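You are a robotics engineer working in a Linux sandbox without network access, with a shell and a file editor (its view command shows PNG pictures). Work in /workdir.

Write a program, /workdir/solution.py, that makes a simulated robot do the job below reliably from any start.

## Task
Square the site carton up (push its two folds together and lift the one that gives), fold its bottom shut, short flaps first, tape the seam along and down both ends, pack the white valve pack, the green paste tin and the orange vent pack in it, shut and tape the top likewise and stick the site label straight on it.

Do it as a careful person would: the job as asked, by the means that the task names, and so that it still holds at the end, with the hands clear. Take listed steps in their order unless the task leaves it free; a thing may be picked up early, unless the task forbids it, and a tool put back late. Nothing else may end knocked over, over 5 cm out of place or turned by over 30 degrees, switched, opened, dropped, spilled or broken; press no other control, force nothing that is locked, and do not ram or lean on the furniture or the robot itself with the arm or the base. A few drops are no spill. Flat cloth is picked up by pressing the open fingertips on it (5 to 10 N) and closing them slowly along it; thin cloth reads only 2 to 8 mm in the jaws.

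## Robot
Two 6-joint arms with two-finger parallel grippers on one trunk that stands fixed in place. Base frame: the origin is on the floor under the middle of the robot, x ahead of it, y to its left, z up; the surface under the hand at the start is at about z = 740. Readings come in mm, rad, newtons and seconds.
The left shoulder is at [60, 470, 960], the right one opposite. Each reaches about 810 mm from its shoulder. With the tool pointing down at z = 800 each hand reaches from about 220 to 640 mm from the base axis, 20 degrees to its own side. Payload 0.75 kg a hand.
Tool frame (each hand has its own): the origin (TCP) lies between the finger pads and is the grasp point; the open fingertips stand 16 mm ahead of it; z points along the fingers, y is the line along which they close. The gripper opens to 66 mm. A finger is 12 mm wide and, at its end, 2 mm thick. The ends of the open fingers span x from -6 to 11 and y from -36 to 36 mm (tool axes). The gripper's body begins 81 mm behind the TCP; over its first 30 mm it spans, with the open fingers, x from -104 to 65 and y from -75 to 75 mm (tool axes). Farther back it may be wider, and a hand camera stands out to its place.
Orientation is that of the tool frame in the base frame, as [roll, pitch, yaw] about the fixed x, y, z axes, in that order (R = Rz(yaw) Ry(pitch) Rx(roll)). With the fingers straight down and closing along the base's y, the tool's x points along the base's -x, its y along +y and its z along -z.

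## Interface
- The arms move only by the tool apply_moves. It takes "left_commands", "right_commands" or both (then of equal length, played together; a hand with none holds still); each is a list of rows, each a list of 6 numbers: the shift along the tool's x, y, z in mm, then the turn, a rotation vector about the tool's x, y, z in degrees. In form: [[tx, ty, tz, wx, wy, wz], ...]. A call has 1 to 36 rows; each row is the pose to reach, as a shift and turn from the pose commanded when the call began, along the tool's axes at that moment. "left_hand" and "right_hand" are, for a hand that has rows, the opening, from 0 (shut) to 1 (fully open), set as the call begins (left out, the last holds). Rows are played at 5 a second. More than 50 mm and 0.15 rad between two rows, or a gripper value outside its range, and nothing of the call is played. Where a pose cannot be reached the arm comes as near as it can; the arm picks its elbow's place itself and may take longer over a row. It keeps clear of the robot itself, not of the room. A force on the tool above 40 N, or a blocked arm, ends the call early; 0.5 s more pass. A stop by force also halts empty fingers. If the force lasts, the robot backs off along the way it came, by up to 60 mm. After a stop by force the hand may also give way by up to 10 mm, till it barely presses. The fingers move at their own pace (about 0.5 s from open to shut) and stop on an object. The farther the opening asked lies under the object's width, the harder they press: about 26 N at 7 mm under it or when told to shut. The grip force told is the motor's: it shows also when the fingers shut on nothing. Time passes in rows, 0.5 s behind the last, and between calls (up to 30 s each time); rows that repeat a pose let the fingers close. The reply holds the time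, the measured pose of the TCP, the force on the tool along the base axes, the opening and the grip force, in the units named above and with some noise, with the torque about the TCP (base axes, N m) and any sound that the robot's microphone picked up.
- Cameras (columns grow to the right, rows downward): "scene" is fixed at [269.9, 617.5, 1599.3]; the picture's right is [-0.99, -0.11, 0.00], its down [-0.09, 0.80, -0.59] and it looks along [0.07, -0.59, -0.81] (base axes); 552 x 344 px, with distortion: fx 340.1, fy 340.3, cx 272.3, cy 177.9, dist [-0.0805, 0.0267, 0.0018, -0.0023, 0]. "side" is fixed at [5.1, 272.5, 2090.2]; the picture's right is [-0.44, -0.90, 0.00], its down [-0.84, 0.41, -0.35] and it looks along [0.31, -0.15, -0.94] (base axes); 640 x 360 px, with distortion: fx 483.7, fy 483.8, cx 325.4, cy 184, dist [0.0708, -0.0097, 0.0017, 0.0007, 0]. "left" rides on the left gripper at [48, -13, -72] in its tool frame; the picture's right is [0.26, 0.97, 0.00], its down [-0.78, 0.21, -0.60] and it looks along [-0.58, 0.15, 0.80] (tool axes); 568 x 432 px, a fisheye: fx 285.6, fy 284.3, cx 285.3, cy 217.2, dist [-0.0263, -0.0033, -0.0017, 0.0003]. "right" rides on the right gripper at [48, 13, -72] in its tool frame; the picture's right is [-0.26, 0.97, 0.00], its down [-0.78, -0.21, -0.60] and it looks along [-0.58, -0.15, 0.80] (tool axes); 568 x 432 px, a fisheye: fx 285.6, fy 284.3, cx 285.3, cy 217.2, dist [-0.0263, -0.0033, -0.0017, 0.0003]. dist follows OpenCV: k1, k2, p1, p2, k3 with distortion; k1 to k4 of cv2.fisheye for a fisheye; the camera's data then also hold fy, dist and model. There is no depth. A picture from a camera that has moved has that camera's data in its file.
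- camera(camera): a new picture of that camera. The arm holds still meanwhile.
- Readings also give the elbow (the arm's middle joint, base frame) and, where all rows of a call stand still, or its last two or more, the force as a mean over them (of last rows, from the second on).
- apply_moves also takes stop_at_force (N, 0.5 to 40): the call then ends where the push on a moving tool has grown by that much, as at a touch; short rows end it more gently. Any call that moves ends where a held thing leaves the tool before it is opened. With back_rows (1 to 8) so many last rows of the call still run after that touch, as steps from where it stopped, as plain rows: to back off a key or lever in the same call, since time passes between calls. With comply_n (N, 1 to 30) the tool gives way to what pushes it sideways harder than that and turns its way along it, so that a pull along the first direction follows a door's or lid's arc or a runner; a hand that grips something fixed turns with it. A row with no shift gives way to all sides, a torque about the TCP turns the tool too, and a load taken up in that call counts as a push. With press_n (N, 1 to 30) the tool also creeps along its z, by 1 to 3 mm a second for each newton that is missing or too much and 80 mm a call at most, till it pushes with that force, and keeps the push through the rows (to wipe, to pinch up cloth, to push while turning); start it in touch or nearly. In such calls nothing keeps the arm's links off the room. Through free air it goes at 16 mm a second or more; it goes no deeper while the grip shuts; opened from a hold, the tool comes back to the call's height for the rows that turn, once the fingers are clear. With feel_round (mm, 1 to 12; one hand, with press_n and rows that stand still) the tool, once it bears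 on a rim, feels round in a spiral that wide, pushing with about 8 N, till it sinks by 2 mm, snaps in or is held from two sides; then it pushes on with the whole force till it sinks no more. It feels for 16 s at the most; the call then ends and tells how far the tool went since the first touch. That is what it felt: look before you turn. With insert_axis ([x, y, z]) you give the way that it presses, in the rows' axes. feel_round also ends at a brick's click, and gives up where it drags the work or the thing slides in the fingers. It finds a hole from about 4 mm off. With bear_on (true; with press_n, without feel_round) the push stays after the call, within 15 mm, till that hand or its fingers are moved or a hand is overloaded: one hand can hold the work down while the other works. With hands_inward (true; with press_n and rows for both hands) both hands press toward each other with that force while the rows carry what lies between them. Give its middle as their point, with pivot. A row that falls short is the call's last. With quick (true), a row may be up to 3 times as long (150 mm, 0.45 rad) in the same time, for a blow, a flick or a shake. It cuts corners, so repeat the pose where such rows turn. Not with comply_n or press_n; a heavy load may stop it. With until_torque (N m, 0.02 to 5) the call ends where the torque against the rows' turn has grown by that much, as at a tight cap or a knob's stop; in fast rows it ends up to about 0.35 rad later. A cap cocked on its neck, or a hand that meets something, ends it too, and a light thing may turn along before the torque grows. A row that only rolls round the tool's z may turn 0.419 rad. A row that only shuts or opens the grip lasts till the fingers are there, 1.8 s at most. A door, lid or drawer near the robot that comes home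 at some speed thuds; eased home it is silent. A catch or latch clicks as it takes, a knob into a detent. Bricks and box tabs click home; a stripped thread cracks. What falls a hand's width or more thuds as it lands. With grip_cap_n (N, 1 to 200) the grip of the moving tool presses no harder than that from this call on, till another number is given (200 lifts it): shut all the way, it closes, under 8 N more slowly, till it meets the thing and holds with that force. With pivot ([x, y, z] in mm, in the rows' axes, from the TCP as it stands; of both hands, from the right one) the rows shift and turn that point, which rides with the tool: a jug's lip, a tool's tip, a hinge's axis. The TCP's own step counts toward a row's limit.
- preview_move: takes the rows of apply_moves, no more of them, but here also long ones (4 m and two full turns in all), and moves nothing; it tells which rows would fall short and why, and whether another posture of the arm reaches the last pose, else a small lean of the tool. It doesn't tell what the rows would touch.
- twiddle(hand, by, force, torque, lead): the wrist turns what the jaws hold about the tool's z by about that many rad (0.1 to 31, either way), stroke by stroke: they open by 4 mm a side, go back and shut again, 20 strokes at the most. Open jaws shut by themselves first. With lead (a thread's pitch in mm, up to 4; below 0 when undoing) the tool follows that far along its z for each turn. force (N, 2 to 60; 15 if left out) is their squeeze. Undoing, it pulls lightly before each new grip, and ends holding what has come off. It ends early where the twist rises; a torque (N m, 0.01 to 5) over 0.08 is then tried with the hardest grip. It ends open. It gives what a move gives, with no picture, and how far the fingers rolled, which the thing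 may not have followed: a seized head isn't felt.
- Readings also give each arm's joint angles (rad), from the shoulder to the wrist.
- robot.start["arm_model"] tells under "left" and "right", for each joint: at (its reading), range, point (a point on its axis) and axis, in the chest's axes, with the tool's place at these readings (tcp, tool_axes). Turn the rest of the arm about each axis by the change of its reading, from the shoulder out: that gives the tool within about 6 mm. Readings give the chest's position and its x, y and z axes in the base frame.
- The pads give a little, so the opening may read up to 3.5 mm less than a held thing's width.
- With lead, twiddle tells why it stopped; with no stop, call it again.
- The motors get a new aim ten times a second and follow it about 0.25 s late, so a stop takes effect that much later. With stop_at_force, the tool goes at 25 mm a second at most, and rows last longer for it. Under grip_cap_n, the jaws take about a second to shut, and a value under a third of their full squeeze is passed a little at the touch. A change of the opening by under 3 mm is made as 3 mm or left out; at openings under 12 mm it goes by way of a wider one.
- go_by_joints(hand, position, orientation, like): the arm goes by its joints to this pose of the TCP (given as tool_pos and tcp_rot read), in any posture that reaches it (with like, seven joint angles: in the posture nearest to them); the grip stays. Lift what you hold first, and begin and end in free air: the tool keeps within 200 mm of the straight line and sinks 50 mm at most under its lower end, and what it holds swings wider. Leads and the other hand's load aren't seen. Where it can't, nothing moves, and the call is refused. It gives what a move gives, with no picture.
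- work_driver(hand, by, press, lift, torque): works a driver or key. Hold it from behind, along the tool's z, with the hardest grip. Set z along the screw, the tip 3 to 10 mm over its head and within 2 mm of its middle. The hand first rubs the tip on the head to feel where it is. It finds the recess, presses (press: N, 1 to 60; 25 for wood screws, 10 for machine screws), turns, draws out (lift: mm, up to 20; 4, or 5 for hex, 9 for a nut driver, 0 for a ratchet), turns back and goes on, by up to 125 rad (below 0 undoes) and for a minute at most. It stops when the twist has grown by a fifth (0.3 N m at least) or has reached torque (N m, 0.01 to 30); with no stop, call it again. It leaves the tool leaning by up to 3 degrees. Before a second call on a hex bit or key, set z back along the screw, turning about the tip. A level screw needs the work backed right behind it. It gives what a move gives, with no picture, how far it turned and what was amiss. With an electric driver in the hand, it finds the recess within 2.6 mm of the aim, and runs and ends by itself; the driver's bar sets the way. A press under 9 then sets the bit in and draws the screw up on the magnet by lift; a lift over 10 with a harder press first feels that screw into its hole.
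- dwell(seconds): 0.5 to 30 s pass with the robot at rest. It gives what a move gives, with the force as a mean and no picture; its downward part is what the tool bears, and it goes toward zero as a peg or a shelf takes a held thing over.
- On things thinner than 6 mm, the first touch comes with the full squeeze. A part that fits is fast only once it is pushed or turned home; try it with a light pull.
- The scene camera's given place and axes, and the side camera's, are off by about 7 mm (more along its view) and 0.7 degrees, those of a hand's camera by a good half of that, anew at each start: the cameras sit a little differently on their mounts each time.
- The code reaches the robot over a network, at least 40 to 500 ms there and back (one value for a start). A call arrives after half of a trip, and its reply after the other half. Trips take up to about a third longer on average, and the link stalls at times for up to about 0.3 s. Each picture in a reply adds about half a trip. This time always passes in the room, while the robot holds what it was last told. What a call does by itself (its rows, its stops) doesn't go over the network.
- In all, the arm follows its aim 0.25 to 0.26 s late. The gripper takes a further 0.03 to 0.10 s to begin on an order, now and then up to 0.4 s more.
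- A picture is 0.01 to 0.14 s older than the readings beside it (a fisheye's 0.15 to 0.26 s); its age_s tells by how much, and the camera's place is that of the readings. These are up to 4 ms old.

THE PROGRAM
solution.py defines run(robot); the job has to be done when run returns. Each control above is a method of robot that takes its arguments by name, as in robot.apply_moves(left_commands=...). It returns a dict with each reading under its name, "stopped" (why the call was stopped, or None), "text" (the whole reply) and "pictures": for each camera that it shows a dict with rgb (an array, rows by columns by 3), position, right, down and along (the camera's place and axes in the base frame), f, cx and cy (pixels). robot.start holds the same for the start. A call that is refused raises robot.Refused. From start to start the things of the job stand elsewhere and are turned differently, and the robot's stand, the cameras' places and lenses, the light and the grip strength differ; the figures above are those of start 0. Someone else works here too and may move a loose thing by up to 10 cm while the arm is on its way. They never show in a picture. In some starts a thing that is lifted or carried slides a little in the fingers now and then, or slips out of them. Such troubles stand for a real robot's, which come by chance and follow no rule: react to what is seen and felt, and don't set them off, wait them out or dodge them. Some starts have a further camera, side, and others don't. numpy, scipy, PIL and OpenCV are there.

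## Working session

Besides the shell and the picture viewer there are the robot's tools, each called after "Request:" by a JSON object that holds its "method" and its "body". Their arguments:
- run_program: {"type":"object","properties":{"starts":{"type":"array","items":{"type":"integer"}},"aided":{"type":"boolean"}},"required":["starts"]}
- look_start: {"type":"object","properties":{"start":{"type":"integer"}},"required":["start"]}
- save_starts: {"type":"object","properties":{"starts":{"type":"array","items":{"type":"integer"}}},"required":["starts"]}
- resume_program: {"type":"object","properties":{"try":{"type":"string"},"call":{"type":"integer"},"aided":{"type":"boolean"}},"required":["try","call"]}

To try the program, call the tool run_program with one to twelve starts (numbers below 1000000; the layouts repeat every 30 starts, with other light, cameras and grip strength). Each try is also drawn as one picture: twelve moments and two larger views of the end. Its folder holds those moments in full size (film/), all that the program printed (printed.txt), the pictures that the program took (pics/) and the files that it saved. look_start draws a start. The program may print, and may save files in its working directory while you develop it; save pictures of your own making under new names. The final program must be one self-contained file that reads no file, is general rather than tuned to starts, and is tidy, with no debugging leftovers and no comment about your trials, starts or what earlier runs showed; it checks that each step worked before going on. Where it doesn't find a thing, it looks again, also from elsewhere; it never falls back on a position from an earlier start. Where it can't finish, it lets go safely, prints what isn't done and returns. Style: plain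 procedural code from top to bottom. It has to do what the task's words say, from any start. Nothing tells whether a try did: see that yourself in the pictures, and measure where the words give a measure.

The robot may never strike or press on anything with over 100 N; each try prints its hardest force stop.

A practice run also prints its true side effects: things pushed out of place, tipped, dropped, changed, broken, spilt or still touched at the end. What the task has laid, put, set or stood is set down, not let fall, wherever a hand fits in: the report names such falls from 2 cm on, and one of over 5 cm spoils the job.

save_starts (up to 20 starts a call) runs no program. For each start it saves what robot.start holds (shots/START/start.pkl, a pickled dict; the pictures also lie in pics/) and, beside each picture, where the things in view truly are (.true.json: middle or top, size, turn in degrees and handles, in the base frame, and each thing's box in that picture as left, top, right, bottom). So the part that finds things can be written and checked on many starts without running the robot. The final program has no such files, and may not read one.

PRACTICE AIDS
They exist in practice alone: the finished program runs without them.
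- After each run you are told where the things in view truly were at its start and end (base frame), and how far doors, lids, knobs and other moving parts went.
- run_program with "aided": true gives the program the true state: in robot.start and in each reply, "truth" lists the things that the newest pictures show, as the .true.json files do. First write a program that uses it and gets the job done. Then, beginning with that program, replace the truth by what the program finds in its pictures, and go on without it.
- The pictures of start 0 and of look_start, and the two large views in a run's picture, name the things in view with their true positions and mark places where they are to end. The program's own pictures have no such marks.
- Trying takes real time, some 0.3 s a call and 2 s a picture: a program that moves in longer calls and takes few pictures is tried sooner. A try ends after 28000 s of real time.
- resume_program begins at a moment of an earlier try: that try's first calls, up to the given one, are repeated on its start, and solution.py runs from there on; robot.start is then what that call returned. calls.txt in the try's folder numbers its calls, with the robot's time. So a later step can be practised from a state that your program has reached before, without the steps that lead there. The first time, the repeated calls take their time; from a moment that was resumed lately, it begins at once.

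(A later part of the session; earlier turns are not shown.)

Request:
{"method": "run_program", "body": {"starts": [149,147,121,137,120,122,123,124,125,126,127,128]}}

```text
start 149: the program ran to its end; ended at 2258 s after 1043 calls; force stops 0; side effects: none; picture: runs/112_start149/film.png
truly, at the start (base frame, mm): site carton middle [327.0, -116.0, 742.0], turned -74.0 degrees; white valve pack middle [396.0, 170.0, 759.0], turned -94.0 degrees; site carton inside top [284.0, -128.0, 818.0], turned -74.0 degrees; green paste tin middle [536.0, 275.0, 758.0], turned 162.0 degrees; orange vent pack middle [300.0, 186.0, 756.0], turned 26.0 degrees; site label middle [482.0, 143.0, 815.0], turned -84.0 degrees; site carton front top flap middle [413.0, -93.0, 742.0], turned to 0.0 degrees (shut 90.0, open 0.0); site carton left top flap middle [400.0, -60.0, 748.0], turned to 0.0 degrees (shut 90.0, open 0.0); site carton left wall middle [318.0, -83.0, 748.0], turned to 2.0 degrees (shut 90.0, open 0.0); site carton back top flap middle [453.0, -237.0, 751.0], turned to 0.0 degrees (shut 90.0, open 0.0); site carton back wall middle [368.0, -261.0, 751.0], turned to 178.0 degrees (shut 90.0, open 0.0); label feeder middle [508.0, 145.0, 777.0], turned -84.0 degrees; site carton front bottom flap middle [242.0, -140.0, 742.0], turned to 0.0 degrees (shut 90.0, open 0.0); site carton left bottom flap middle [236.0, -105.0, 748.0], turned to 0.0 degrees (shut 90.0, open 0.0); site carton back bottom flap middle [282.0, -285.0, 751.0], turned to 0.0 degrees (shut 90.0, open 0.0); blue tape gun middle [431.0, -430.0, 769.0], turned 11.0 degrees
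truly, at the end (base frame, mm): site carton middle [457.0, -89.0, 792.0], turned -39.0 degrees; white valve pack middle [368.0, -101.0, 766.0], turned -127.0 degrees; green paste tin middle [484.0, -165.0, 765.0], turned -160.0 degrees; orange vent pack middle [424.0, -129.0, 759.0], turned 51.0 degrees; site label middle [428.0, -123.0, 845.0], turned -129.0 degrees; blue tape gun middle [430.0, -430.0, 769.0], turned 11.0 degrees; site carton back top flap middle [384.0, -178.0, 843.0], turned to 90.1 degrees (shut 90.0, open 0.0); site carton right top flap middle [466.0, -195.0, 839.0], turned to 89.9 degrees (shut 90.0, open 0.0); site carton back wall middle [360.0, -208.0, 792.0], turned to 89.7 degrees (shut 90.0, open 0.0)
truly, parts that move: site carton front top flap turns from 90 (shut) to 0 (open) degrees: 0 at the start, -0.1 to 90.3 on the way, 90.3 at the end; site carton left top flap turns from 90 (shut) to 0 (open) degrees: 0 at the start, 0 to 126.8 on the way, 89.9 at the end; site carton left wall turns from 90 (shut) to 0 (open) degrees: 2 at the start, 2 to 135 on the way, 90.3 at the end; site carton back top flap turns from 90 (shut) to 0 (open) degrees: 0 at the start, -1.7 to 90.3 on the way, 90.1 at the end; site carton back wall turns from 90 (shut) to 0 (open) degrees: 178 at the start, 45 to 178 on the way, 89.7 at the end; site carton front bottom flap turns from 90 (shut) to 0 (open) degrees: 0 at the start, -4.7 to 90.3 on the way, 90 at the end; site carton left bottom flap turns from 90 (shut) to 0 (open) degrees: 0 at the start, -0.4 to 137.3 on the way, 89.7 at the end; site carton back bottom flap turns from 90 (shut) to 0 (open) degrees: 0 at the start, -0.6 to 90.3 on the way, 90 at the end
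Tape: 227 mm along the seam, and down the ends 50 mm and 50 mm
Mishap: the valve pack is no longer where it was
Tape: 227 mm along the seam, and down the ends 10 mm and 50 mm
Tape: 227 mm along the seam, and down the ends 30 mm and 50 mm
Tape: 227 mm along the seam, and down the ends 50 mm and 50 mm
Label: 0.2 degrees askew
The carton is packed, taped and labelled.

start 147: the program ran to its end; ended at 2029 s after 851 calls; force stops 0; side effects: none; picture: runs/112_start147/film.png
truly, at the start (base frame, mm): site carton middle [462.0, -136.0, 742.0], turned -61.0 degrees; white valve pack middle [450.0, 245.0, 759.0], turned 143.0 degrees; site carton inside top [423.0, -157.0, 818.0], turned -61.0 degrees; green paste tin middle [616.0, 226.0, 758.0], turned -71.0 degrees; orange vent pack middle [448.0, 97.0, 756.0], turned -103.0 degrees; site label middle [595.0, 98.0, 815.0], turned -97.0 degrees; site carton left bottom flap middle [371.0, -146.0, 748.0], turned to 0.0 degrees (shut 90.0, open 0.0); site carton front bottom flap middle [385.0, -178.0, 742.0], turned to 0.0 degrees (shut 90.0, open 0.0); site carton left wall middle [446.0, -105.0, 748.0], turned to 2.0 degrees (shut 90.0, open 0.0); site carton back bottom flap middle [457.0, -310.0, 751.0], turned to 0.0 degrees (shut 90.0, open 0.0); site carton left top flap middle [520.0, -64.0, 748.0], turned to 0.0 degrees (shut 90.0, open 0.0); label feeder middle [621.0, 95.0, 777.0], turned -97.0 degrees; site carton back wall middle [535.0, -267.0, 751.0], turned to 178.0 degrees (shut 90.0, open 0.0); site carton front top flap middle [540.0, -93.0, 742.0], turned to 0.0 degrees (shut 90.0, open 0.0); site carton back top flap middle [612.0, -224.0, 751.0], turned to 0.0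 degrees (shut 90.0, open 0.0)
truly, at the end (base frame, mm): site carton middle [475.0, -93.0, 792.0], turned -39.0 degrees; white valve pack middle [382.0, -100.0, 766.0], turned 53.0 degrees; site carton inside top [426.0, -152.0, 748.0], turned -39.0 degrees; green paste tin middle [501.0, -170.0, 765.0], turned -39.0 degrees; orange vent pack middle [439.0, -130.0, 759.0], turned -128.0 degrees; site label middle [444.0, -123.0, 845.0], turned -129.0 degrees; blue tape gun middle [557.0, -581.0, 769.0], turned 11.0 degrees; site carton back top flap middle [399.0, -180.0, 843.0], turned to 90.1 degrees (shut 90.0, open 0.0); site carton right top flap middle [483.0, -197.0, 839.0], turned to 89.9 degrees (shut 90.0, open 0.0); site carton back wall middle [375.0, -209.0, 792.0], turned to 88.8 degrees (shut 90.0, open 0.0)
truly, parts that move: site carton left bottom flap turns from 90 (shut) to 0 (open) degrees: 0 at the start, 0 to 140.4 on the way, 89.7 at the end; site carton front bottom flap turns from 90 (shut) to 0 (open) degrees: 0 at the start, -8.5 to 90.3 on the way, 90 at the end; site carton left wall turns from 90 (shut) to 0 (open) degrees: 2 at the start, 2 to 134.3 on the way, 91.2 at the end; site carton back bottom flap turns from 90 (shut) to 0 (open) degrees: 0 at the start, -0.4 to 90.3 on the way, 90 at the end; site carton left top flap turns from 90 (shut) to 0 (open) degrees: 0 at the start, -0.1 to 129.8 on the way, 89.9 at the end; site carton back wall turns from 90 (shut) to 0 (open) degrees: 178 at the start, 45.7 to 178 on the way, 88.8 at the end; site carton front top flap turns from 90 (shut) to 0 (open) degrees: 0 at the start, -0.9 to 90.3 on the way, 90.3 at the end; site carton back top flap turns from 90 (shut) to 0 (open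) degrees: 0 at the start, -0.9 to 90.3 on the way, 90.1 at the end
Tape: 227 mm along the seam, and down the ends 50 mm and 50 mm
Tape: 227 mm along the seam, and down the ends 50 mm and 50 mm
Label: 0.3 degrees askew
The carton is packed, taped and labelled.

start 121: the program ran to its end; ended at 2124 s after 933 calls; force stops 0; side effects: none; picture: runs/112_start121/film.png
truly, at the start (base frame, mm): site carton middle [291.0, -157.0, 742.0], turned -75.0 degrees; white valve pack middle [283.0, 149.0, 759.0], turned -95.0 degrees; site carton inside top [248.0, -168.0, 818.0], turned -75.0 degrees; green paste tin middle [378.0, 182.0, 758.0], turned 69.0 degrees; orange vent pack middle [307.0, 47.0, 756.0], turned -37.0 degrees; site label middle [499.0, 118.0, 815.0], turned -79.0 degrees; site carton back top flap middle [415.0, -279.0, 751.0], turned to 0.0 degrees (shut 90.0, open 0.0); site carton back wall middle [330.0, -302.0, 751.0], turned to 178.0 degrees (shut 90.0, open 0.0); site carton front top flap middle [377.0, -134.0, 742.0], turned to 0.0 degrees (shut 90.0, open 0.0); site carton left top flap middle [364.0, -101.0, 748.0], turned to 0.0 degrees (shut 90.0, open 0.0); site carton left wall middle [282.0, -123.0, 748.0], turned to 2.0 degrees (shut 90.0, open 0.0); site carton right top flap middle [421.0, -314.0, 744.0], turned to -0.0 degrees (shut 90.0, open 0.0); site carton right wall middle [339.0, -336.0, 744.0], turned to 2.0 degrees (shut 90.0, open 0.0); site carton back bottom flap middle [244.0, -325.0, 751.0], turned to 0.0 degrees (shut 90.0, open 0.0); site carton front bottom flap middle [205.0, -180.0, 742.0], turned to 0.0 degrees (shut 90.0, open 0.0); site carton left bottom flap middle [200.0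, -145.0, 748.0], turned to 0.0 degrees (shut 90.0, open 0.0)
truly, at the end (base frame, mm): site carton middle [466.0, -98.0, 792.0], turned -43.0 degrees; white valve pack middle [374.0, -102.0, 766.0], turned -132.0 degrees; site carton inside top [414.0, -154.0, 748.0], turned -43.0 degrees; green paste tin middle [488.0, -176.0, 765.0], turned 56.0 degrees; orange vent pack middle [429.0, -138.0, 759.0], turned 47.0 degrees; site label middle [435.0, -130.0, 845.0], turned -132.0 degrees; blue tape gun middle [467.0, -488.0, 769.0], turned 9.0 degrees; site carton back top flap middle [387.0, -182.0, 843.0], turned to 90.1 degrees (shut 90.0, open 0.0); site carton right top flap middle [468.0, -204.0, 839.0], turned to 90.0 degrees (shut 90.0, open 0.0); site carton back wall middle [361.0, -210.0, 792.0], turned to 89.7 degrees (shut 90.0, open 0.0)
truly, parts that move: site carton back top flap turns from 90 (shut) to 0 (open) degrees: 0 at the start, -1.9 to 90.3 on the way, 90.1 at the end; site carton back wall turns from 90 (shut) to 0 (open) degrees: 178 at the start, 45.3 to 178 on the way, 89.7 at the end; site carton front top flap turns from 90 (shut) to 0 (open) degrees: 0 at the start, -1.8 to 90.3 on the way, 90.3 at the end; site carton left top flap turns from 90 (shut) to 0 (open) degrees: 0 at the start, 0 to 126.2 on the way, 90 at the end; site carton left wall turns from 90 (shut) to 0 (open) degrees: 2 at the start, 2 to 134.7 on the way, 90.3 at the end; site carton right top flap turns from 90 (shut) to 0 (open) degrees: -0 at the start, -0 to 127.6 on the way, 90 at the end; site carton right wall turns from 90 (shut) to 0 (open) degrees: 2 at the start, 2 to 134.7 on the way, 90.3 at the end; site carton back bottom flap turns from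 90 (shut) to 0 (open) degrees: 0 at the start, -0.3 to 90.3 on the way, 90 at the end
Tape: 227 mm along the seam, and down the ends 50 mm and 50 mm
Tape: 227 mm along the seam, and down the ends 32 mm and 50 mm
Tape: 227 mm along the seam, and down the ends 50 mm and 50 mm
Label: 0.5 degrees askew
The carton is packed, taped and labelled.

start 137: the program ran to its end; ended at 1775 s after 888 calls; force stops 0; side effects: none; picture: runs/112_start137/film.png
truly, at the start (base frame, mm): site carton middle [465.0, -125.0, 742.0], turned -90.0 degrees; white valve pack middle [378.0, 62.0, 759.0], turned 140.0 degrees; site carton inside top [420.0, -125.0, 818.0], turned -90.0 degrees; green paste tin middle [420.0, 254.0, 758.0], turned -157.0 degrees; orange vent pack middle [485.0, 51.0, 756.0], turned 91.0 degrees; site label middle [580.0, 100.0, 815.0], turned -90.0 degrees; site carton left bottom flap middle [380.0, -90.0, 748.0], turned to 0.0 degrees (shut 90.0, open 0.0); site carton front bottom flap middle [376.0, -125.0, 742.0], turned to 0.0 degrees (shut 90.0, open 0.0); site carton left wall middle [465.0, -90.0, 748.0], turned to 2.0 degrees (shut 90.0, open 0.0); site carton back bottom flap middle [376.0, -275.0, 751.0], turned to 0.0 degrees (shut 90.0, open 0.0); site carton right bottom flap middle [380.0, -310.0, 744.0], turned to -0.0 degrees (shut 90.0, open 0.0); site carton back wall middle [465.0, -275.0, 751.0], turned to 178.0 degrees (shut 90.0, open 0.0); site carton left top flap middle [550.0, -90.0, 748.0], turned to 0.0 degrees (shut 90.0, open 0.0); site carton right wall middle [465.0, -310.0, 744.0], turned to 2.0 degrees (shut 90.0, open 0.0); site carton front top flap middle [554.0, -125.0, 742.0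], turned to 0.0 degrees (shut 90.0, open 0.0); label feeder middle [606.0, 100.0, 777.0], turned -90.0 degrees
truly, at the end (base frame, mm): site carton middle [475.0, -98.0, 792.0], turned -41.0 degrees; white valve pack middle [381.0, -104.0, 766.0], turned 51.0 degrees; green paste tin middle [499.0, -174.0, 765.0], turned -171.0 degrees; orange vent pack middle [439.0, -135.0, 759.0], turned 49.0 degrees; site label middle [444.0, -127.0, 845.0], turned -131.0 degrees; blue tape gun middle [469.0, -532.0, 769.0], turned 9.0 degrees; site carton back top flap middle [396.0, -183.0, 843.0], turned to 90.1 degrees (shut 90.0, open 0.0); site carton right top flap middle [479.0, -203.0, 839.0], turned to 90.0 degrees (shut 90.0, open 0.0); site carton back wall middle [371.0, -211.0, 792.0], turned to 88.7 degrees (shut 90.0, open 0.0)
truly, parts that move: site carton left bottom flap turns from 90 (shut) to 0 (open) degrees: 0 at the start, 0 to 135.6 on the way, 89.7 at the end; site carton front bottom flap turns from 90 (shut) to 0 (open) degrees: 0 at the start, -8.6 to 90.3 on the way, 90 at the end; site carton left wall turns from 90 (shut) to 0 (open) degrees: 2 at the start, 2 to 133.3 on the way, 91.3 at the end; site carton back bottom flap turns from 90 (shut) to 0 (open) degrees: 0 at the start, -0.7 to 90.3 on the way, 90 at the end; site carton right bottom flap turns from 90 (shut) to 0 (open) degrees: -0 at the start, -0 to 133.7 on the way, 89.7 at the end; site carton back wall turns from 90 (shut) to 0 (open) degrees: 178 at the start, 46.7 to 178 on the way, 88.7 at the end; site carton left top flap turns from 90 (shut) to 0 (open) degrees: 0 at the start, -0.4 to 128.9 on the way, 90 at the end; site carton right wall turns from 90 (shut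) to 0 (open) degrees: 2 at the start, 2 to 133.3 on the way, 91.3 at the end
Tape: 227 mm along the seam, and down the ends 50 mm and 50 mm
Tape: 227 mm along the seam, and down the ends 50 mm and 50 mm
Label: 0.4 degrees askew
The carton is packed, taped and labelled.

start 120: the program ran to its end; ended at 1736 s after 865 calls; force stops 0; side effects: none; picture: runs/112_start120/film.png
truly, at the start (base frame, mm): site carton middle [462.0, -67.0, 742.0], turned -129.0 degrees; white valve pack middle [324.0, 153.0, 759.0], turned -93.0 degrees; site carton inside top [428.0, -39.0, 818.0], turned -129.0 degrees; green paste tin middle [417.0, 369.0, 758.0], turned 136.0 degrees; orange vent pack middle [303.0, 369.0, 756.0], turned 7.0 degrees; site label middle [481.0, 210.0, 815.0], turned -122.0 degrees; site carton back bottom flap middle [299.0, -127.0, 751.0], turned to 0.0 degrees (shut 90.0, open 0.0); site carton front bottom flap middle [393.0, -11.0, 742.0], turned to 0.0 degrees (shut 90.0, open 0.0); site carton left bottom flap middle [419.0, 14.0, 748.0], turned to 0.0 degrees (shut 90.0, open 0.0); site carton back wall middle [368.0, -184.0, 751.0], turned to 178.0 degrees (shut 90.0, open 0.0); site carton left wall middle [484.0, -40.0, 748.0], turned to 2.0 degrees (shut 90.0, open 0.0); label feeder middle [503.0, 196.0, 777.0], turned -122.0 degrees; site carton back top flap middle [436.0, -240.0, 751.0], turned to 0.0 degrees (shut 90.0, open 0.0); site carton front top flap middle [531.0, -123.0, 742.0], turned to 0.0 degrees (shut 90.0, open 0.0); site carton left top flap middle [550.0, -94.0, 748.0], turned to 0.0 degrees (shut 90.0, open 0.0)
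truly, at the end (base frame, mm): site carton middle [478.0, -104.0, 792.0], turned -43.0 degrees; white valve pack middle [390.0, -108.0, 766.0], turned -130.0 degrees; green paste tin middle [496.0, -180.0, 765.0], turned 115.0 degrees; orange vent pack middle [443.0, -142.0, 759.0], turned 48.0 degrees; site label middle [447.0, -136.0, 845.0], turned -133.0 degrees; blue tape gun middle [437.0, -432.0, 769.0], turned 14.0 degrees; site carton back top flap middle [399.0, -189.0, 843.0], turned to 90.2 degrees (shut 90.0, open 0.0); site carton right top flap middle [480.0, -210.0, 839.0], turned to 90.0 degrees (shut 90.0, open 0.0); site carton back wall middle [373.0, -217.0, 792.0], turned to 89.8 degrees (shut 90.0, open 0.0); site carton right wall middle [508.0, -236.0, 792.0], turned to 90.2 degrees (shut 90.0, open 0.0)
truly, parts that move: site carton back bottom flap turns from 90 (shut) to 0 (open) degrees: 0 at the start, -0.1 to 90.3 on the way, 90 at the end; site carton front bottom flap turns from 90 (shut) to 0 (open) degrees: 0 at the start, -7.3 to 90.3 on the way, 90 at the end; site carton left bottom flap turns from 90 (shut) to 0 (open) degrees: 0 at the start, 0 to 136.4 on the way, 89.7 at the end; site carton back wall turns from 90 (shut) to 0 (open) degrees: 178 at the start, 45 to 178 on the way, 89.8 at the end; site carton left wall turns from 90 (shut) to 0 (open) degrees: 2 at the start, 2 to 135 on the way, 90.2 at the end; site carton back top flap turns from 90 (shut) to 0 (open) degrees: 0 at the start, -1.8 to 90.3 on the way, 90.2 at the end; site carton front top flap turns from 90 (shut) to 0 (open) degrees: 0 at the start, -0.3 to 90.3 on the way, 90.3 at the end; site carton left top flap turns from 90 (shut) to 0 (open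) degrees: 0 at the start, 0 to 126.8 on the way, 90 at the end
Tape: 227 mm along the seam, and down the ends 50 mm and 50 mm
Tape: 227 mm along the seam, and down the ends 50 mm and 50 mm
Label: -0.5 degrees askew
The carton is packed, taped and labelled.

start 122: the program ran to its end; ended at 1848 s after 834 calls; force stops 0; side effects: none; picture: runs/112_start122/film.png
truly, at the start (base frame, mm): site carton middle [440.0, -182.0, 742.0], turned -64.0 degrees; white valve pack middle [422.0, 49.0, 759.0], turned -157.0 degrees; site carton inside top [400.0, -201.0, 818.0], turned -64.0 degrees; green paste tin middle [297.0, 72.0, 758.0], turned 47.0 degrees; orange vent pack middle [311.0, 218.0, 756.0], turned 43.0 degrees; site label middle [556.0, 100.0, 815.0], turned -59.0 degrees; site carton left bottom flap middle [349.0, -188.0, 748.0], turned to 0.0 degrees (shut 90.0, open 0.0); site carton front bottom flap middle [361.0, -221.0, 742.0], turned to 0.0 degrees (shut 90.0, open 0.0); site carton left wall middle [425.0, -150.0, 748.0], turned to 2.0 degrees (shut 90.0, open 0.0); label feeder middle [578.0, 113.0, 777.0], turned -59.0 degrees; site carton left top flap middle [501.0, -112.0, 748.0], turned to 0.0 degrees (shut 90.0, open 0.0); site carton back bottom flap middle [427.0, -355.0, 751.0], turned to 0.0 degrees (shut 90.0, open 0.0); site carton front top flap middle [520.0, -142.0, 742.0], turned to 0.0 degrees (shut 90.0, open 0.0); site carton back wall middle [507.0, -316.0, 751.0], turned to 178.0 degrees (shut 90.0, open 0.0); site carton right bottom flap middle [446.0, -385.0, 744.0], turned to -0.0 degrees (shut 90.0, open 0.0); site carton right wall middle [523.0, -347.0, 744.0], turned to 2.0 degrees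 (shut 90.0, open 0.0)
truly, at the end (base frame, mm): site carton middle [468.0, -105.0, 792.0], turned -41.0 degrees; white valve pack middle [376.0, -110.0, 766.0], turned -130.0 degrees; site carton inside top [418.0, -164.0, 748.0], turned -41.0 degrees; green paste tin middle [489.0, -181.0, 765.0], turned 107.0 degrees; orange vent pack middle [434.0, -142.0, 759.0], turned 50.0 degrees; site label middle [438.0, -136.0, 845.0], turned -131.0 degrees; blue tape gun middle [470.0, -556.0, 769.0], turned 28.0 degrees; site carton back top flap middle [392.0, -192.0, 843.0], turned to 90.2 degrees (shut 90.0, open 0.0); site carton right top flap middle [474.0, -211.0, 839.0], turned to 89.9 degrees (shut 90.0, open 0.0); site carton back wall middle [367.0, -221.0, 792.0], turned to 89.6 degrees (shut 90.0, open 0.0)
truly, parts that move: site carton left bottom flap turns from 90 (shut) to 0 (open) degrees: 0 at the start, 0 to 137.9 on the way, 89.7 at the end; site carton front bottom flap turns from 90 (shut) to 0 (open) degrees: 0 at the start, -6.7 to 90.3 on the way, 90 at the end; site carton left wall turns from 90 (shut) to 0 (open) degrees: 2 at the start, 2 to 135 on the way, 90.4 at the end; site carton left top flap turns from 90 (shut) to 0 (open) degrees: 0 at the start, 0 to 127.2 on the way, 89.9 at the end; site carton back bottom flap turns from 90 (shut) to 0 (open) degrees: 0 at the start, 0 to 90.3 on the way, 90 at the end; site carton front top flap turns from 90 (shut) to 0 (open) degrees: 0 at the start, 0 to 90.3 on the way, 90.3 at the end; site carton back wall turns from 90 (shut) to 0 (open) degrees: 178 at the start, 45 to 178 on the way, 89.6 at the end; site carton right bottom flap turns from 90 (shut) to 0 (open) degrees: -0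 at the start, -0 to 135.8 on the way, 89.7 at the end
Tape: 227 mm along the seam, and down the ends 50 mm and 50 mm
Tape: 227 mm along the seam, and down the ends 50 mm and 50 mm
Label: 0.1 degrees askew
The carton is packed, taped and labelled.

start 123: the program ran to its end; ended at 1994 s after 1020 calls; force stops 0; side effects: none; picture: runs/112_start123/film.png
truly, at the start (base frame, mm): site carton middle [415.0, 25.0, 742.0], turned -90.0 degrees; white valve pack middle [358.0, 182.0, 759.0], turned 168.0 degrees; site carton inside top [370.0, 25.0, 818.0], turned -90.0 degrees; green paste tin middle [583.0, 135.0, 758.0], turned -13.0 degrees; orange vent pack middle [320.0, 335.0, 756.0], turned 155.0 degrees; site label middle [530.0, 250.0, 815.0], turned -90.0 degrees; site carton back bottom flap middle [326.0, -125.0, 751.0], turned to 0.0 degrees (shut 90.0, open 0.0); site carton front bottom flap middle [326.0, 25.0, 742.0], turned to 0.0 degrees (shut 90.0, open 0.0); site carton back wall middle [415.0, -125.0, 751.0], turned to 178.0 degrees (shut 90.0, open 0.0); site carton left bottom flap middle [330.0, 60.0, 748.0], turned to 0.0 degrees (shut 90.0, open 0.0); site carton right bottom flap middle [330.0, -160.0, 744.0], turned to -0.0 degrees (shut 90.0, open 0.0); site carton left wall middle [415.0, 60.0, 748.0], turned to 2.0 degrees (shut 90.0, open 0.0); site carton right wall middle [415.0, -160.0, 744.0], turned to 2.0 degrees (shut 90.0, open 0.0); site carton back top flap middle [504.0, -125.0, 751.0], turned to 0.0 degrees (shut 90.0, open 0.0); site carton front top flap middle [504.0, 25.0, 742.0], turned to 0.0 degrees (shut 90.0, open 0.0); site carton left top flap middle [500.0, 60.0, 748.0],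 turned to 0.0 degrees (shut 90.0, open 0.0)
truly, at the end (base frame, mm): site carton middle [462.0, -97.0, 792.0], turned -40.0 degrees; white valve pack middle [375.0, -106.0, 766.0], turned 52.0 degrees; site carton inside top [413.0, -156.0, 748.0], turned -40.0 degrees; green paste tin middle [489.0, -182.0, 765.0], turned -22.0 degrees; orange vent pack middle [432.0, -137.0, 759.0], turned 51.0 degrees; site label middle [433.0, -126.0, 845.0], turned -128.0 degrees; blue tape gun middle [437.0, -380.0, 769.0], turned 16.0 degrees; site carton back top flap middle [389.0, -186.0, 843.0], turned to 90.1 degrees (shut 90.0, open 0.0); site carton right top flap middle [470.0, -203.0, 839.0], turned to 90.0 degrees (shut 90.0, open 0.0); site carton back wall middle [364.0, -215.0, 792.0], turned to 90.2 degrees (shut 90.0, open 0.0)
truly, parts that move: site carton back bottom flap turns from 90 (shut) to 0 (open) degrees: 0 at the start, -0.4 to 90.3 on the way, 90 at the end; site carton front bottom flap turns from 90 (shut) to 0 (open) degrees: 0 at the start, -5.2 to 90.3 on the way, 90 at the end; site carton back wall turns from 90 (shut) to 0 (open) degrees: 178 at the start, 45 to 178 on the way, 90.2 at the end; site carton left bottom flap turns from 90 (shut) to 0 (open) degrees: 0 at the start, 0 to 138.2 on the way, 89.7 at the end; site carton right bottom flap turns from 90 (shut) to 0 (open) degrees: -0 at the start, -0 to 132.7 on the way, 89.7 at the end; site carton left wall turns from 90 (shut) to 0 (open) degrees: 2 at the start, 2 to 135 on the way, 89.8 at the end; site carton right wall turns from 90 (shut) to 0 (open) degrees: 2 at the start, 2 to 135 on the way, 89.8 at the end; site carton back top flap turns from 90 (shut) to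 0 (open) degrees: 0 at the start, -1.8 to 90.3 on the way, 90.1 at the end
Tape: 227 mm along the seam, and down the ends 50 mm and 50 mm
Mishap: stopped in row 5 (right hand): the held thing left the tool; the commanded pose is now the measured one
Mishap: stopped in row 5 (right hand): the held thing left the tool; the commanded pose is now the measured one
Tape: 227 mm along the seam, and down the ends 50 mm and 50 mm
Label: 1.0 degrees askew
The carton is packed, taped and labelled.

start 124: the program ran to its end; ended at 1833 s after 920 calls; force stops 0; side effects: none; picture: runs/112_start124/film.png
truly, at the start (base frame, mm): site carton middle [415.0, -75.0, 742.0], turned -90.0 degrees; white valve pack middle [558.0, 272.0, 759.0], turned -89.0 degrees; site carton inside top [370.0, -75.0, 818.0], turned -90.0 degrees; green paste tin middle [315.0, 92.0, 758.0], turned 2.0 degrees; orange vent pack middle [402.0, 265.0, 756.0], turned -163.0 degrees; site label middle [530.0, 150.0, 815.0], turned -90.0 degrees; site carton front bottom flap middle [326.0, -75.0, 742.0], turned to 0.0 degrees (shut 90.0, open 0.0); site carton left bottom flap middle [330.0, -40.0, 748.0], turned to 0.0 degrees (shut 90.0, open 0.0); site carton back bottom flap middle [326.0, -225.0, 751.0], turned to 0.0 degrees (shut 90.0, open 0.0); site carton left wall middle [415.0, -40.0, 748.0], turned to 2.0 degrees (shut 90.0, open 0.0); site carton back wall middle [415.0, -225.0, 751.0], turned to 178.0 degrees (shut 90.0, open 0.0); label feeder middle [556.0, 150.0, 777.0], turned -90.0 degrees; site carton left top flap middle [500.0, -40.0, 748.0], turned to 0.0 degrees (shut 90.0, open 0.0); site carton front top flap middle [504.0, -75.0, 742.0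], turned to 0.0 degrees (shut 90.0, open 0.0); site carton back top flap middle [504.0, -225.0, 751.0], turned to 0.0 degrees (shut 90.0, open 0.0)
truly, at the end (base frame, mm): site carton middle [465.0, -97.0, 792.0], turned -42.0 degrees; white valve pack middle [371.0, -100.0, 766.0], turned -131.0 degrees; green paste tin middle [482.0, -173.0, 765.0], turned -24.0 degrees; orange vent pack middle [429.0, -131.0, 759.0], turned -132.0 degrees; site label middle [433.0, -124.0, 845.0], turned -133.0 degrees; blue tape gun middle [444.0, -483.0, 769.0], turned 9.0 degrees; site carton right top flap middle [468.0, -201.0, 839.0], turned to 90.0 degrees (shut 90.0, open 0.0); site carton back top flap middle [385.0, -180.0, 843.0], turned to 90.2 degrees (shut 90.0, open 0.0); site carton back wall middle [359.0, -208.0, 792.0], turned to 88.7 degrees (shut 90.0, open 0.0); site carton right wall middle [495.0, -228.0, 792.0], turned to 91.3 degrees (shut 90.0, open 0.0)
truly, parts that move: site carton front bottom flap turns from 90 (shut) to 0 (open) degrees: 0 at the start, -5.4 to 90.3 on the way, 90 at the end; site carton left bottom flap turns from 90 (shut) to 0 (open) degrees: 0 at the start, 0 to 140.2 on the way, 89.7 at the end; site carton back bottom flap turns from 90 (shut) to 0 (open) degrees: 0 at the start, -0.1 to 90.3 on the way, 90 at the end; site carton left wall turns from 90 (shut) to 0 (open) degrees: 2 at the start, 2 to 134.8 on the way, 91.3 at the end; site carton back wall turns from 90 (shut) to 0 (open) degrees: 178 at the start, 45.2 to 178 on the way, 88.7 at the end; site carton left top flap turns from 90 (shut) to 0 (open) degrees: 0 at the start, 0 to 128.7 on the way, 90 at the end; site carton front top flap turns from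 90 (shut) to 0 (open) degrees: 0 at the start, -0.5 to 90.3 on the way, 90.3 at the end; site carton back top flap turns from 90 (shut) to 0 (open) degrees: 0 at the start, -1.3 to 90.3 on the way, 90.2 at the end
Tape: 227 mm along the seam, and down the ends 50 mm and 50 mm
Mishap: the vent pack is no longer where it was
Tape: 227 mm along the seam, and down the ends 50 mm and 50 mm
Label: 0.0 degrees askew
The carton is packed, taped and labelled.

start 125: the program ran to its end; ended at 1718 s after 856 calls; force stops 0; side effects: none; picture: runs/112_start125/film.png
truly, at the start (base frame, mm): site carton middle [423.0, -116.0, 742.0], turned -93.0 degrees; white valve pack middle [445.0, 146.0, 759.0], turned 69.0 degrees; site carton inside top [378.0, -113.0, 818.0], turned -93.0 degrees; green paste tin middle [532.0, 293.0, 758.0], turned 38.0 degrees; orange vent pack middle [309.0, 281.0, 756.0], turned -130.0 degrees; site label middle [562.0, 133.0, 815.0], turned -76.0 degrees; site carton left wall middle [425.0, -81.0, 748.0], turned to 2.0 degrees (shut 90.0, open 0.0); site carton left bottom flap middle [340.0, -75.0, 748.0], turned to 0.0 degrees (shut 90.0, open 0.0); site carton front bottom flap middle [334.0, -110.0, 742.0], turned to 0.0 degrees (shut 90.0, open 0.0); site carton left top flap middle [510.0, -86.0, 748.0], turned to 0.0 degrees (shut 90.0, open 0.0); site carton front top flap middle [512.0, -121.0, 742.0], turned to 0.0 degrees (shut 90.0, open 0.0); site carton back wall middle [414.0, -265.0, 751.0], turned to 178.0 degrees (shut 90.0, open 0.0); site carton back bottom flap middle [325.0, -260.0, 751.0], turned to 0.0 degrees (shut 90.0, open 0.0); site carton back top flap middle [503.0, -271.0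, 751.0], turned to 0.0 degrees (shut 90.0, open 0.0); carton leaflet middle [677.0, -189.0, 873.0], turned -102.0 degrees; label feeder middle [588.0, 140.0, 777.0], turned -76.0 degrees
truly, at the end (base frame, mm): site carton middle [464.0, -97.0, 792.0], turned -41.0 degrees; white valve pack middle [372.0, -104.0, 766.0], turned 51.0 degrees; site carton inside top [413.0, -155.0, 748.0], turned -41.0 degrees; orange vent pack middle [429.0, -135.0, 759.0], turned -131.0 degrees; site label middle [434.0, -128.0, 845.0], turned -131.0 degrees; blue tape gun middle [500.0, -511.0, 769.0], turned -1.0 degrees; site carton back top flap middle [386.0, -183.0, 843.0], turned to 90.1 degrees (shut 90.0, open 0.0); site carton right top flap middle [468.0, -203.0, 839.0], turned to 90.0 degrees (shut 90.0, open 0.0); site carton back wall middle [361.0, -212.0, 792.0], turned to 89.5 degrees (shut 90.0, open 0.0)
truly, parts that move: site carton left wall turns from 90 (shut) to 0 (open) degrees: 2 at the start, 2 to 135 on the way, 90.5 at the end; site carton left bottom flap turns from 90 (shut) to 0 (open) degrees: 0 at the start, 0 to 140.3 on the way, 89.7 at the end; site carton front bottom flap turns from 90 (shut) to 0 (open) degrees: 0 at the start, -6.2 to 90.3 on the way, 90 at the end; site carton left top flap turns from 90 (shut) to 0 (open) degrees: 0 at the start, 0 to 129.2 on the way, 90 at the end; site carton front top flap turns from 90 (shut) to 0 (open) degrees: 0 at the start, 0 to 90.3 on the way, 90.3 at the end; site carton back wall turns from 90 (shut) to 0 (open) degrees: 178 at the start, 45 to 178 on the way, 89.5 at the end; site carton back bottom flap turns from 90 (shut) to 0 (open) degrees: 0 at the start, -0.1 to 90.3 on the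 way, 90 at the end; site carton back top flap turns from 90 (shut) to 0 (open) degrees: 0 at the start, -1.8 to 90.3 on the way, 90.1 at the end
Tape: 227 mm along the seam, and down the ends 50 mm and 50 mm
Tape: 227 mm along the seam, and down the ends 50 mm and 50 mm
Label: 0.7 degrees askew
The carton is packed, taped and labelled.

start 126: the program ran to its end; ended at 2008 s after 990 calls; force stops 0; side effects: none; picture: runs/112_start126/film.png
truly, at the start (base frame, mm): white valve pack middle [357.0, 89.0, 759.0], turned 55.0 degrees; site carton inside top [484.0, -220.0, 818.0], turned -101.0 degrees; green paste tin middle [457.0, 204.0, 758.0], turned -17.0 degrees; orange vent pack middle [562.0, 146.0, 756.0], turned -82.0 degrees; site label middle [580.0, 0.0, 815.0], turned -90.0 degrees; site carton back bottom flap middle [412.0, -359.0, 751.0], turned to 0.0 degrees (shut 90.0, open 0.0); site carton back wall middle [500.0, -376.0, 751.0], turned to 178.0 degrees (shut 90.0, open 0.0); site carton front bottom flap middle [441.0, -212.0, 742.0], turned to 0.0 degrees (shut 90.0, open 0.0); site carton left bottom flap middle [452.0, -178.0, 748.0], turned to 0.0 degrees (shut 90.0, open 0.0); site carton left wall middle [535.0, -194.0, 748.0], turned to 2.0 degrees (shut 90.0, open 0.0); site carton back top flap middle [587.0, -393.0, 751.0], turned to 0.0 degrees (shut 90.0, open 0.0); site carton front top flap middle [615.0, -246.0, 742.0], turned to 0.0 degrees (shut 90.0, open 0.0); site carton left top flap middle [618.0, -210.0, 748.0], turned to 0.0 degrees (shut 90.0, open 0.0); blue tape gun middle [469.0, -631.0, 769.0], turned 10.0 degrees; label feeder middle [606.0, 0.0, 777.0], turned -90.0 degrees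; carton leaflet middle [849.0, -340.0, 873.0], turned -90.0 degrees
truly, at the end (base frame, mm): site carton middle [483.0, -112.0, 792.0], turned -37.0 degrees; white valve pack middle [393.0, -124.0, 766.0], turned 56.0 degrees; site carton inside top [437.0, -173.0, 748.0], turned -37.0 degrees; green paste tin middle [509.0, -182.0, 765.0], turned -21.0 degrees; orange vent pack middle [451.0, -152.0, 759.0], turned -127.0 degrees; site label middle [457.0, -142.0, 845.0], turned -125.0 degrees; blue tape gun middle [466.0, -633.0, 769.0], turned 9.0 degrees; site carton back top flap middle [413.0, -203.0, 843.0], turned to 90.1 degrees (shut 90.0, open 0.0); site carton back wall middle [390.0, -234.0, 792.0], turned to 89.6 degrees (shut 90.0, open 0.0); site carton right top flap middle [495.0, -216.0, 839.0], turned to 90.0 degrees (shut 90.0, open 0.0)
truly, parts that move: site carton back bottom flap turns from 90 (shut) to 0 (open) degrees: 0 at the start, -0.4 to 90.3 on the way, 90 at the end; site carton back wall turns from 90 (shut) to 0 (open) degrees: 178 at the start, 45 to 178 on the way, 89.6 at the end; site carton front bottom flap turns from 90 (shut) to 0 (open) degrees: 0 at the start, -5.7 to 90.3 on the way, 90 at the end; site carton left bottom flap turns from 90 (shut) to 0 (open) degrees: 0 at the start, -0.5 to 136.6 on the way, 89.7 at the end; site carton left wall turns from 90 (shut) to 0 (open) degrees: 2 at the start, 2 to 135 on the way, 90.4 at the end; site carton back top flap turns from 90 (shut) to 0 (open) degrees: 0 at the start, -2.1 to 90.3 on the way, 90.1 at the end; site carton front top flap turns from 90 (shut) to 0 (open) degrees: 0 at the start, -0.3 to 90.3 on the way, 90.3 at the end; site carton left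 top flap turns from 90 (shut) to 0 (open) degrees: 0 at the start, 0 to 125.5 on the way, 90 at the end
Tape: 227 mm along the seam, and down the ends 50 mm and 50 mm
Mishap: stopped in row 8 (left hand): the held thing left the tool; the commanded pose is now the measured one
Mishap: stopped in row 5 (right hand): the held thing left the tool; the commanded pose is now the measured one
Tape: 227 mm along the seam, and down the ends 50 mm and 50 mm
Label: 1.6 degrees askew
The carton is packed, taped and labelled.

start 127: the program ran to its end; ended at 1928 s after 873 calls; force stops 0; side effects: none; picture: runs/112_start127/film.png
truly, at the start (base frame, mm): site carton middle [436.0, -107.0, 742.0], turned -86.0 degrees; white valve pack middle [322.0, 173.0, 759.0], turned 131.0 degrees; site carton inside top [391.0, -109.0, 818.0], turned -86.0 degrees; green paste tin middle [375.0, 342.0, 758.0], turned 79.0 degrees; orange vent pack middle [456.0, 257.0, 756.0], turned -59.0 degrees; site label middle [560.0, 132.0, 815.0], turned -72.0 degrees; site carton left bottom flap middle [349.0, -77.0, 748.0], turned to 0.0 degrees (shut 90.0, open 0.0); site carton front bottom flap middle [347.0, -112.0, 742.0], turned to 0.0 degrees (shut 90.0, open 0.0); site carton left wall middle [434.0, -72.0, 748.0], turned to 2.0 degrees (shut 90.0, open 0.0); label feeder middle [585.0, 140.0, 777.0], turned -72.0 degrees; site carton back bottom flap middle [357.0, -262.0, 751.0], turned to 0.0 degrees (shut 90.0, open 0.0); site carton left top flap middle [518.0, -66.0, 748.0], turned to 0.0 degrees (shut 90.0, open 0.0); site carton back wall middle [445.0, -256.0, 751.0], turned to 178.0 degrees (shut 90.0, open 0.0); site carton front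 top flap middle [524.0, -101.0, 742.0], turned to 0.0 degrees (shut 90.0, open 0.0); site carton right bottom flap middle [363.0, -297.0, 744.0], turned to -0.0 degrees (shut 90.0, open 0.0); site carton right wall middle [447.0, -291.0, 744.0], turned to 2.0 degrees (shut 90.0, open 0.0)
truly, at the end (base frame, mm): site carton middle [466.0, -94.0, 792.0], turned -42.0 degrees; white valve pack middle [375.0, -97.0, 766.0], turned -129.0 degrees; site carton inside top [414.0, -151.0, 748.0], turned -42.0 degrees; green paste tin middle [485.0, -171.0, 765.0], turned 45.0 degrees; orange vent pack middle [429.0, -132.0, 759.0], turned 48.0 degrees; site label middle [436.0, -122.0, 845.0], turned -132.0 degrees; blue tape gun middle [454.0, -467.0, 769.0], turned 22.0 degrees; site carton back top flap middle [387.0, -179.0, 843.0], turned to 90.2 degrees (shut 90.0, open 0.0); site carton right top flap middle [468.0, -200.0, 839.0], turned to 89.9 degrees (shut 90.0, open 0.0); site carton back wall middle [361.0, -207.0, 792.0], turned to 89.5 degrees (shut 90.0, open 0.0)
truly, parts that move: site carton left bottom flap turns from 90 (shut) to 0 (open) degrees: 0 at the start, 0 to 138.2 on the way, 89.7 at the end; site carton front bottom flap turns from 90 (shut) to 0 (open) degrees: 0 at the start, -3.6 to 90.3 on the way, 90 at the end; site carton left wall turns from 90 (shut) to 0 (open) degrees: 2 at the start, 2 to 135 on the way, 90.5 at the end; site carton back bottom flap turns from 90 (shut) to 0 (open) degrees: 0 at the start, -0.8 to 90.3 on the way, 90 at the end; site carton left top flap turns from 90 (shut) to 0 (open) degrees: 0 at the start, 0 to 127.1 on the way, 89.9 at the end; site carton back wall turns from 90 (shut) to 0 (open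) degrees: 178 at the start, 45 to 178 on the way, 89.5 at the end; site carton front top flap turns from 90 (shut) to 0 (open) degrees: 0 at the start, -2.3 to 90.3 on the way, 90.3 at the end; site carton right bottom flap turns from 90 (shut) to 0 (open) degrees: -0 at the start, -0 to 136.6 on the way, 89.7 at the end
Tape: 227 mm along the seam, and down the ends 50 mm and 50 mm
Tape: 227 mm along the seam, and down the ends 50 mm and 50 mm
Label: 0.6 degrees askew
The carton is packed, taped and labelled.

start 128: the program ran to its end; ended at 2085 s after 870 calls; force stops 0; side effects: none; picture: runs/112_start128/film.png
truly, at the start (base frame, mm): site carton middle [537.0, -157.0, 742.0], turned -95.0 degrees; white valve pack middle [437.0, 188.0, 759.0], turned 77.0 degrees; site carton inside top [492.0, -153.0, 818.0], turned -95.0 degrees; green paste tin middle [501.0, 67.0, 758.0], turned -51.0 degrees; orange vent pack middle [617.0, 264.0, 756.0], turned -139.0 degrees; site label middle [630.0, 100.0, 815.0], turned -90.0 degrees; site carton front bottom flap middle [448.0, -150.0, 742.0], turned to 0.0 degrees (shut 90.0, open 0.0); site carton left bottom flap middle [455.0, -115.0, 748.0], turned to 0.0 degrees (shut 90.0, open 0.0); site carton back bottom flap middle [436.0, -299.0, 751.0], turned to 0.0 degrees (shut 90.0, open 0.0); site carton left wall middle [540.0, -122.0, 748.0], turned to 2.0 degrees (shut 90.0, open 0.0); site carton back wall middle [525.0, -307.0, 751.0], turned to 178.0 degrees (shut 90.0, open 0.0); site carton left top flap middle [624.0, -129.0, 748.0], turned to 0.0 degrees (shut 90.0, open 0.0); site carton front top flap middle [625.0, -164.0, 742.0], turned to 0.0 degrees (shut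 90.0, open 0.0); site carton back top flap middle [613.0, -314.0, 751.0], turned to 0.0 degrees (shut 90.0, open 0.0); label feeder middle [656.0, 100.0, 777.0], turned -90.0 degrees; blue tape gun middle [519.0, -531.0, 769.0], turned 10.0 degrees
truly, at the end (base frame, mm): site carton middle [514.0, -83.0, 792.0], turned -35.0 degrees; white valve pack middle [424.0, -98.0, 766.0], turned -121.0 degrees; site carton inside top [470.0, -146.0, 748.0], turned -35.0 degrees; green paste tin middle [548.0, -156.0, 765.0], turned 18.0 degrees; orange vent pack middle [483.0, -125.0, 759.0], turned -124.0 degrees; site label middle [488.0, -116.0, 845.0], turned -125.0 degrees; blue tape gun middle [519.0, -531.0, 769.0], turned 9.0 degrees; site carton back top flap middle [447.0, -177.0, 843.0], turned to 90.1 degrees (shut 90.0, open 0.0)
truly, parts that move: site carton front bottom flap turns from 90 (shut) to 0 (open) degrees: 0 at the start, -8.7 to 90.3 on the way, 90 at the end; site carton left bottom flap turns from 90 (shut) to 0 (open) degrees: 0 at the start, 0 to 136.4 on the way, 89.7 at the end; site carton back bottom flap turns from 90 (shut) to 0 (open) degrees: 0 at the start, -2.2 to 90.3 on the way, 90 at the end; site carton left wall turns from 90 (shut) to 0 (open) degrees: 2 at the start, 2 to 135 on the way, 90.4 at the end; site carton back wall turns from 90 (shut) to 0 (open) degrees: 178 at the start, 45 to 178 on the way, 89.6 at the end; site carton left top flap turns from 90 (shut) to 0 (open) degrees: 0 at the start, 0 to 125.9 on the way, 90 at the end; site carton front top flap turns from 90 (shut) to 0 (open) degrees: 0 at the start, -1.5 to 90.3 on the way, 90.3 at the end; site carton back top flap turns from 90 (shut)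 to 0 (open) degrees: 0 at the start, -1.7 to 90.3 on the way, 90.1 at the end
Mishap: the short flap has jammed between the fingers
Tape: 227 mm along the seam, and down the ends 50 mm and 50 mm
Tape: 227 mm along the seam, and down the ends 50 mm and 50 mm
Label: -0.4 degrees askew
The carton is packed, taped and labelled.
```

```bash
cd /workdir && cmp solution.py old/solution_112.py && wc -l solution.py && ls runs | grep '^112' && cat tools/lastviews.py
```

```text
2765 solution.py
112_start120
112_start121
112_start122
112_start123
112_start124
112_start125
112_start126
112_start127
112_start128
112_start137
112_start147
112_start149
import sys,glob
from PIL import Image
dirs=sys.argv[1:]
W=Image.new('RGB',(4*380,289*len(dirs)))
for i,d in enumerate(dirs):
    fs=sorted(glob.glob(f'/workdir/runs/{d}/pics/*.png'),key=lambda f:int(f.split('/')[-1].split('_')[0]))
    k=max(j for j,f in enumerate(fs) if 'left' in f)
    pick=[fs[k],fs[min(k+1,len(fs)-1)],fs[k-6],fs[k-5]]
    print(d,[p.split('/')[-1] for p in pick])
    for j,f in enumerate(pick): W.paste(Image.open(f).resize((380,289)),(j*380,i*289))
W.save('/workdir/view/last.png')
```

```bash
cd /workdir && ls runs/112_start120 runs/112_start120/film && python3 tools/lastviews.py 112_start120 112_start121 112_start122 112_start123
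```

```text
runs/112_start120:
calls.txt
film
film.png
pics
printed.txt
solution.py

runs/112_start120/film:
00_0s.png
01_50s.png
02_140s.png
03_204s.png
04_285s.png
05_395s.png
06_616s.png
07_844s.png
08_1047s.png
09_1225s.png
10_1515s.png
11_1736s.png
112_start120 ['896_left.png', '900_right.png', '815_left.png', '819_right.png']
112_start121 ['973_left.png', '977_right.png', '891_left.png', '895_right.png']
112_start122 ['874_left.png', '878_right.png', '793_left.png', '797_right.png']
112_start123 ['1056_left.png', '1060_right.png', '970_left.png', '974_right.png']
```

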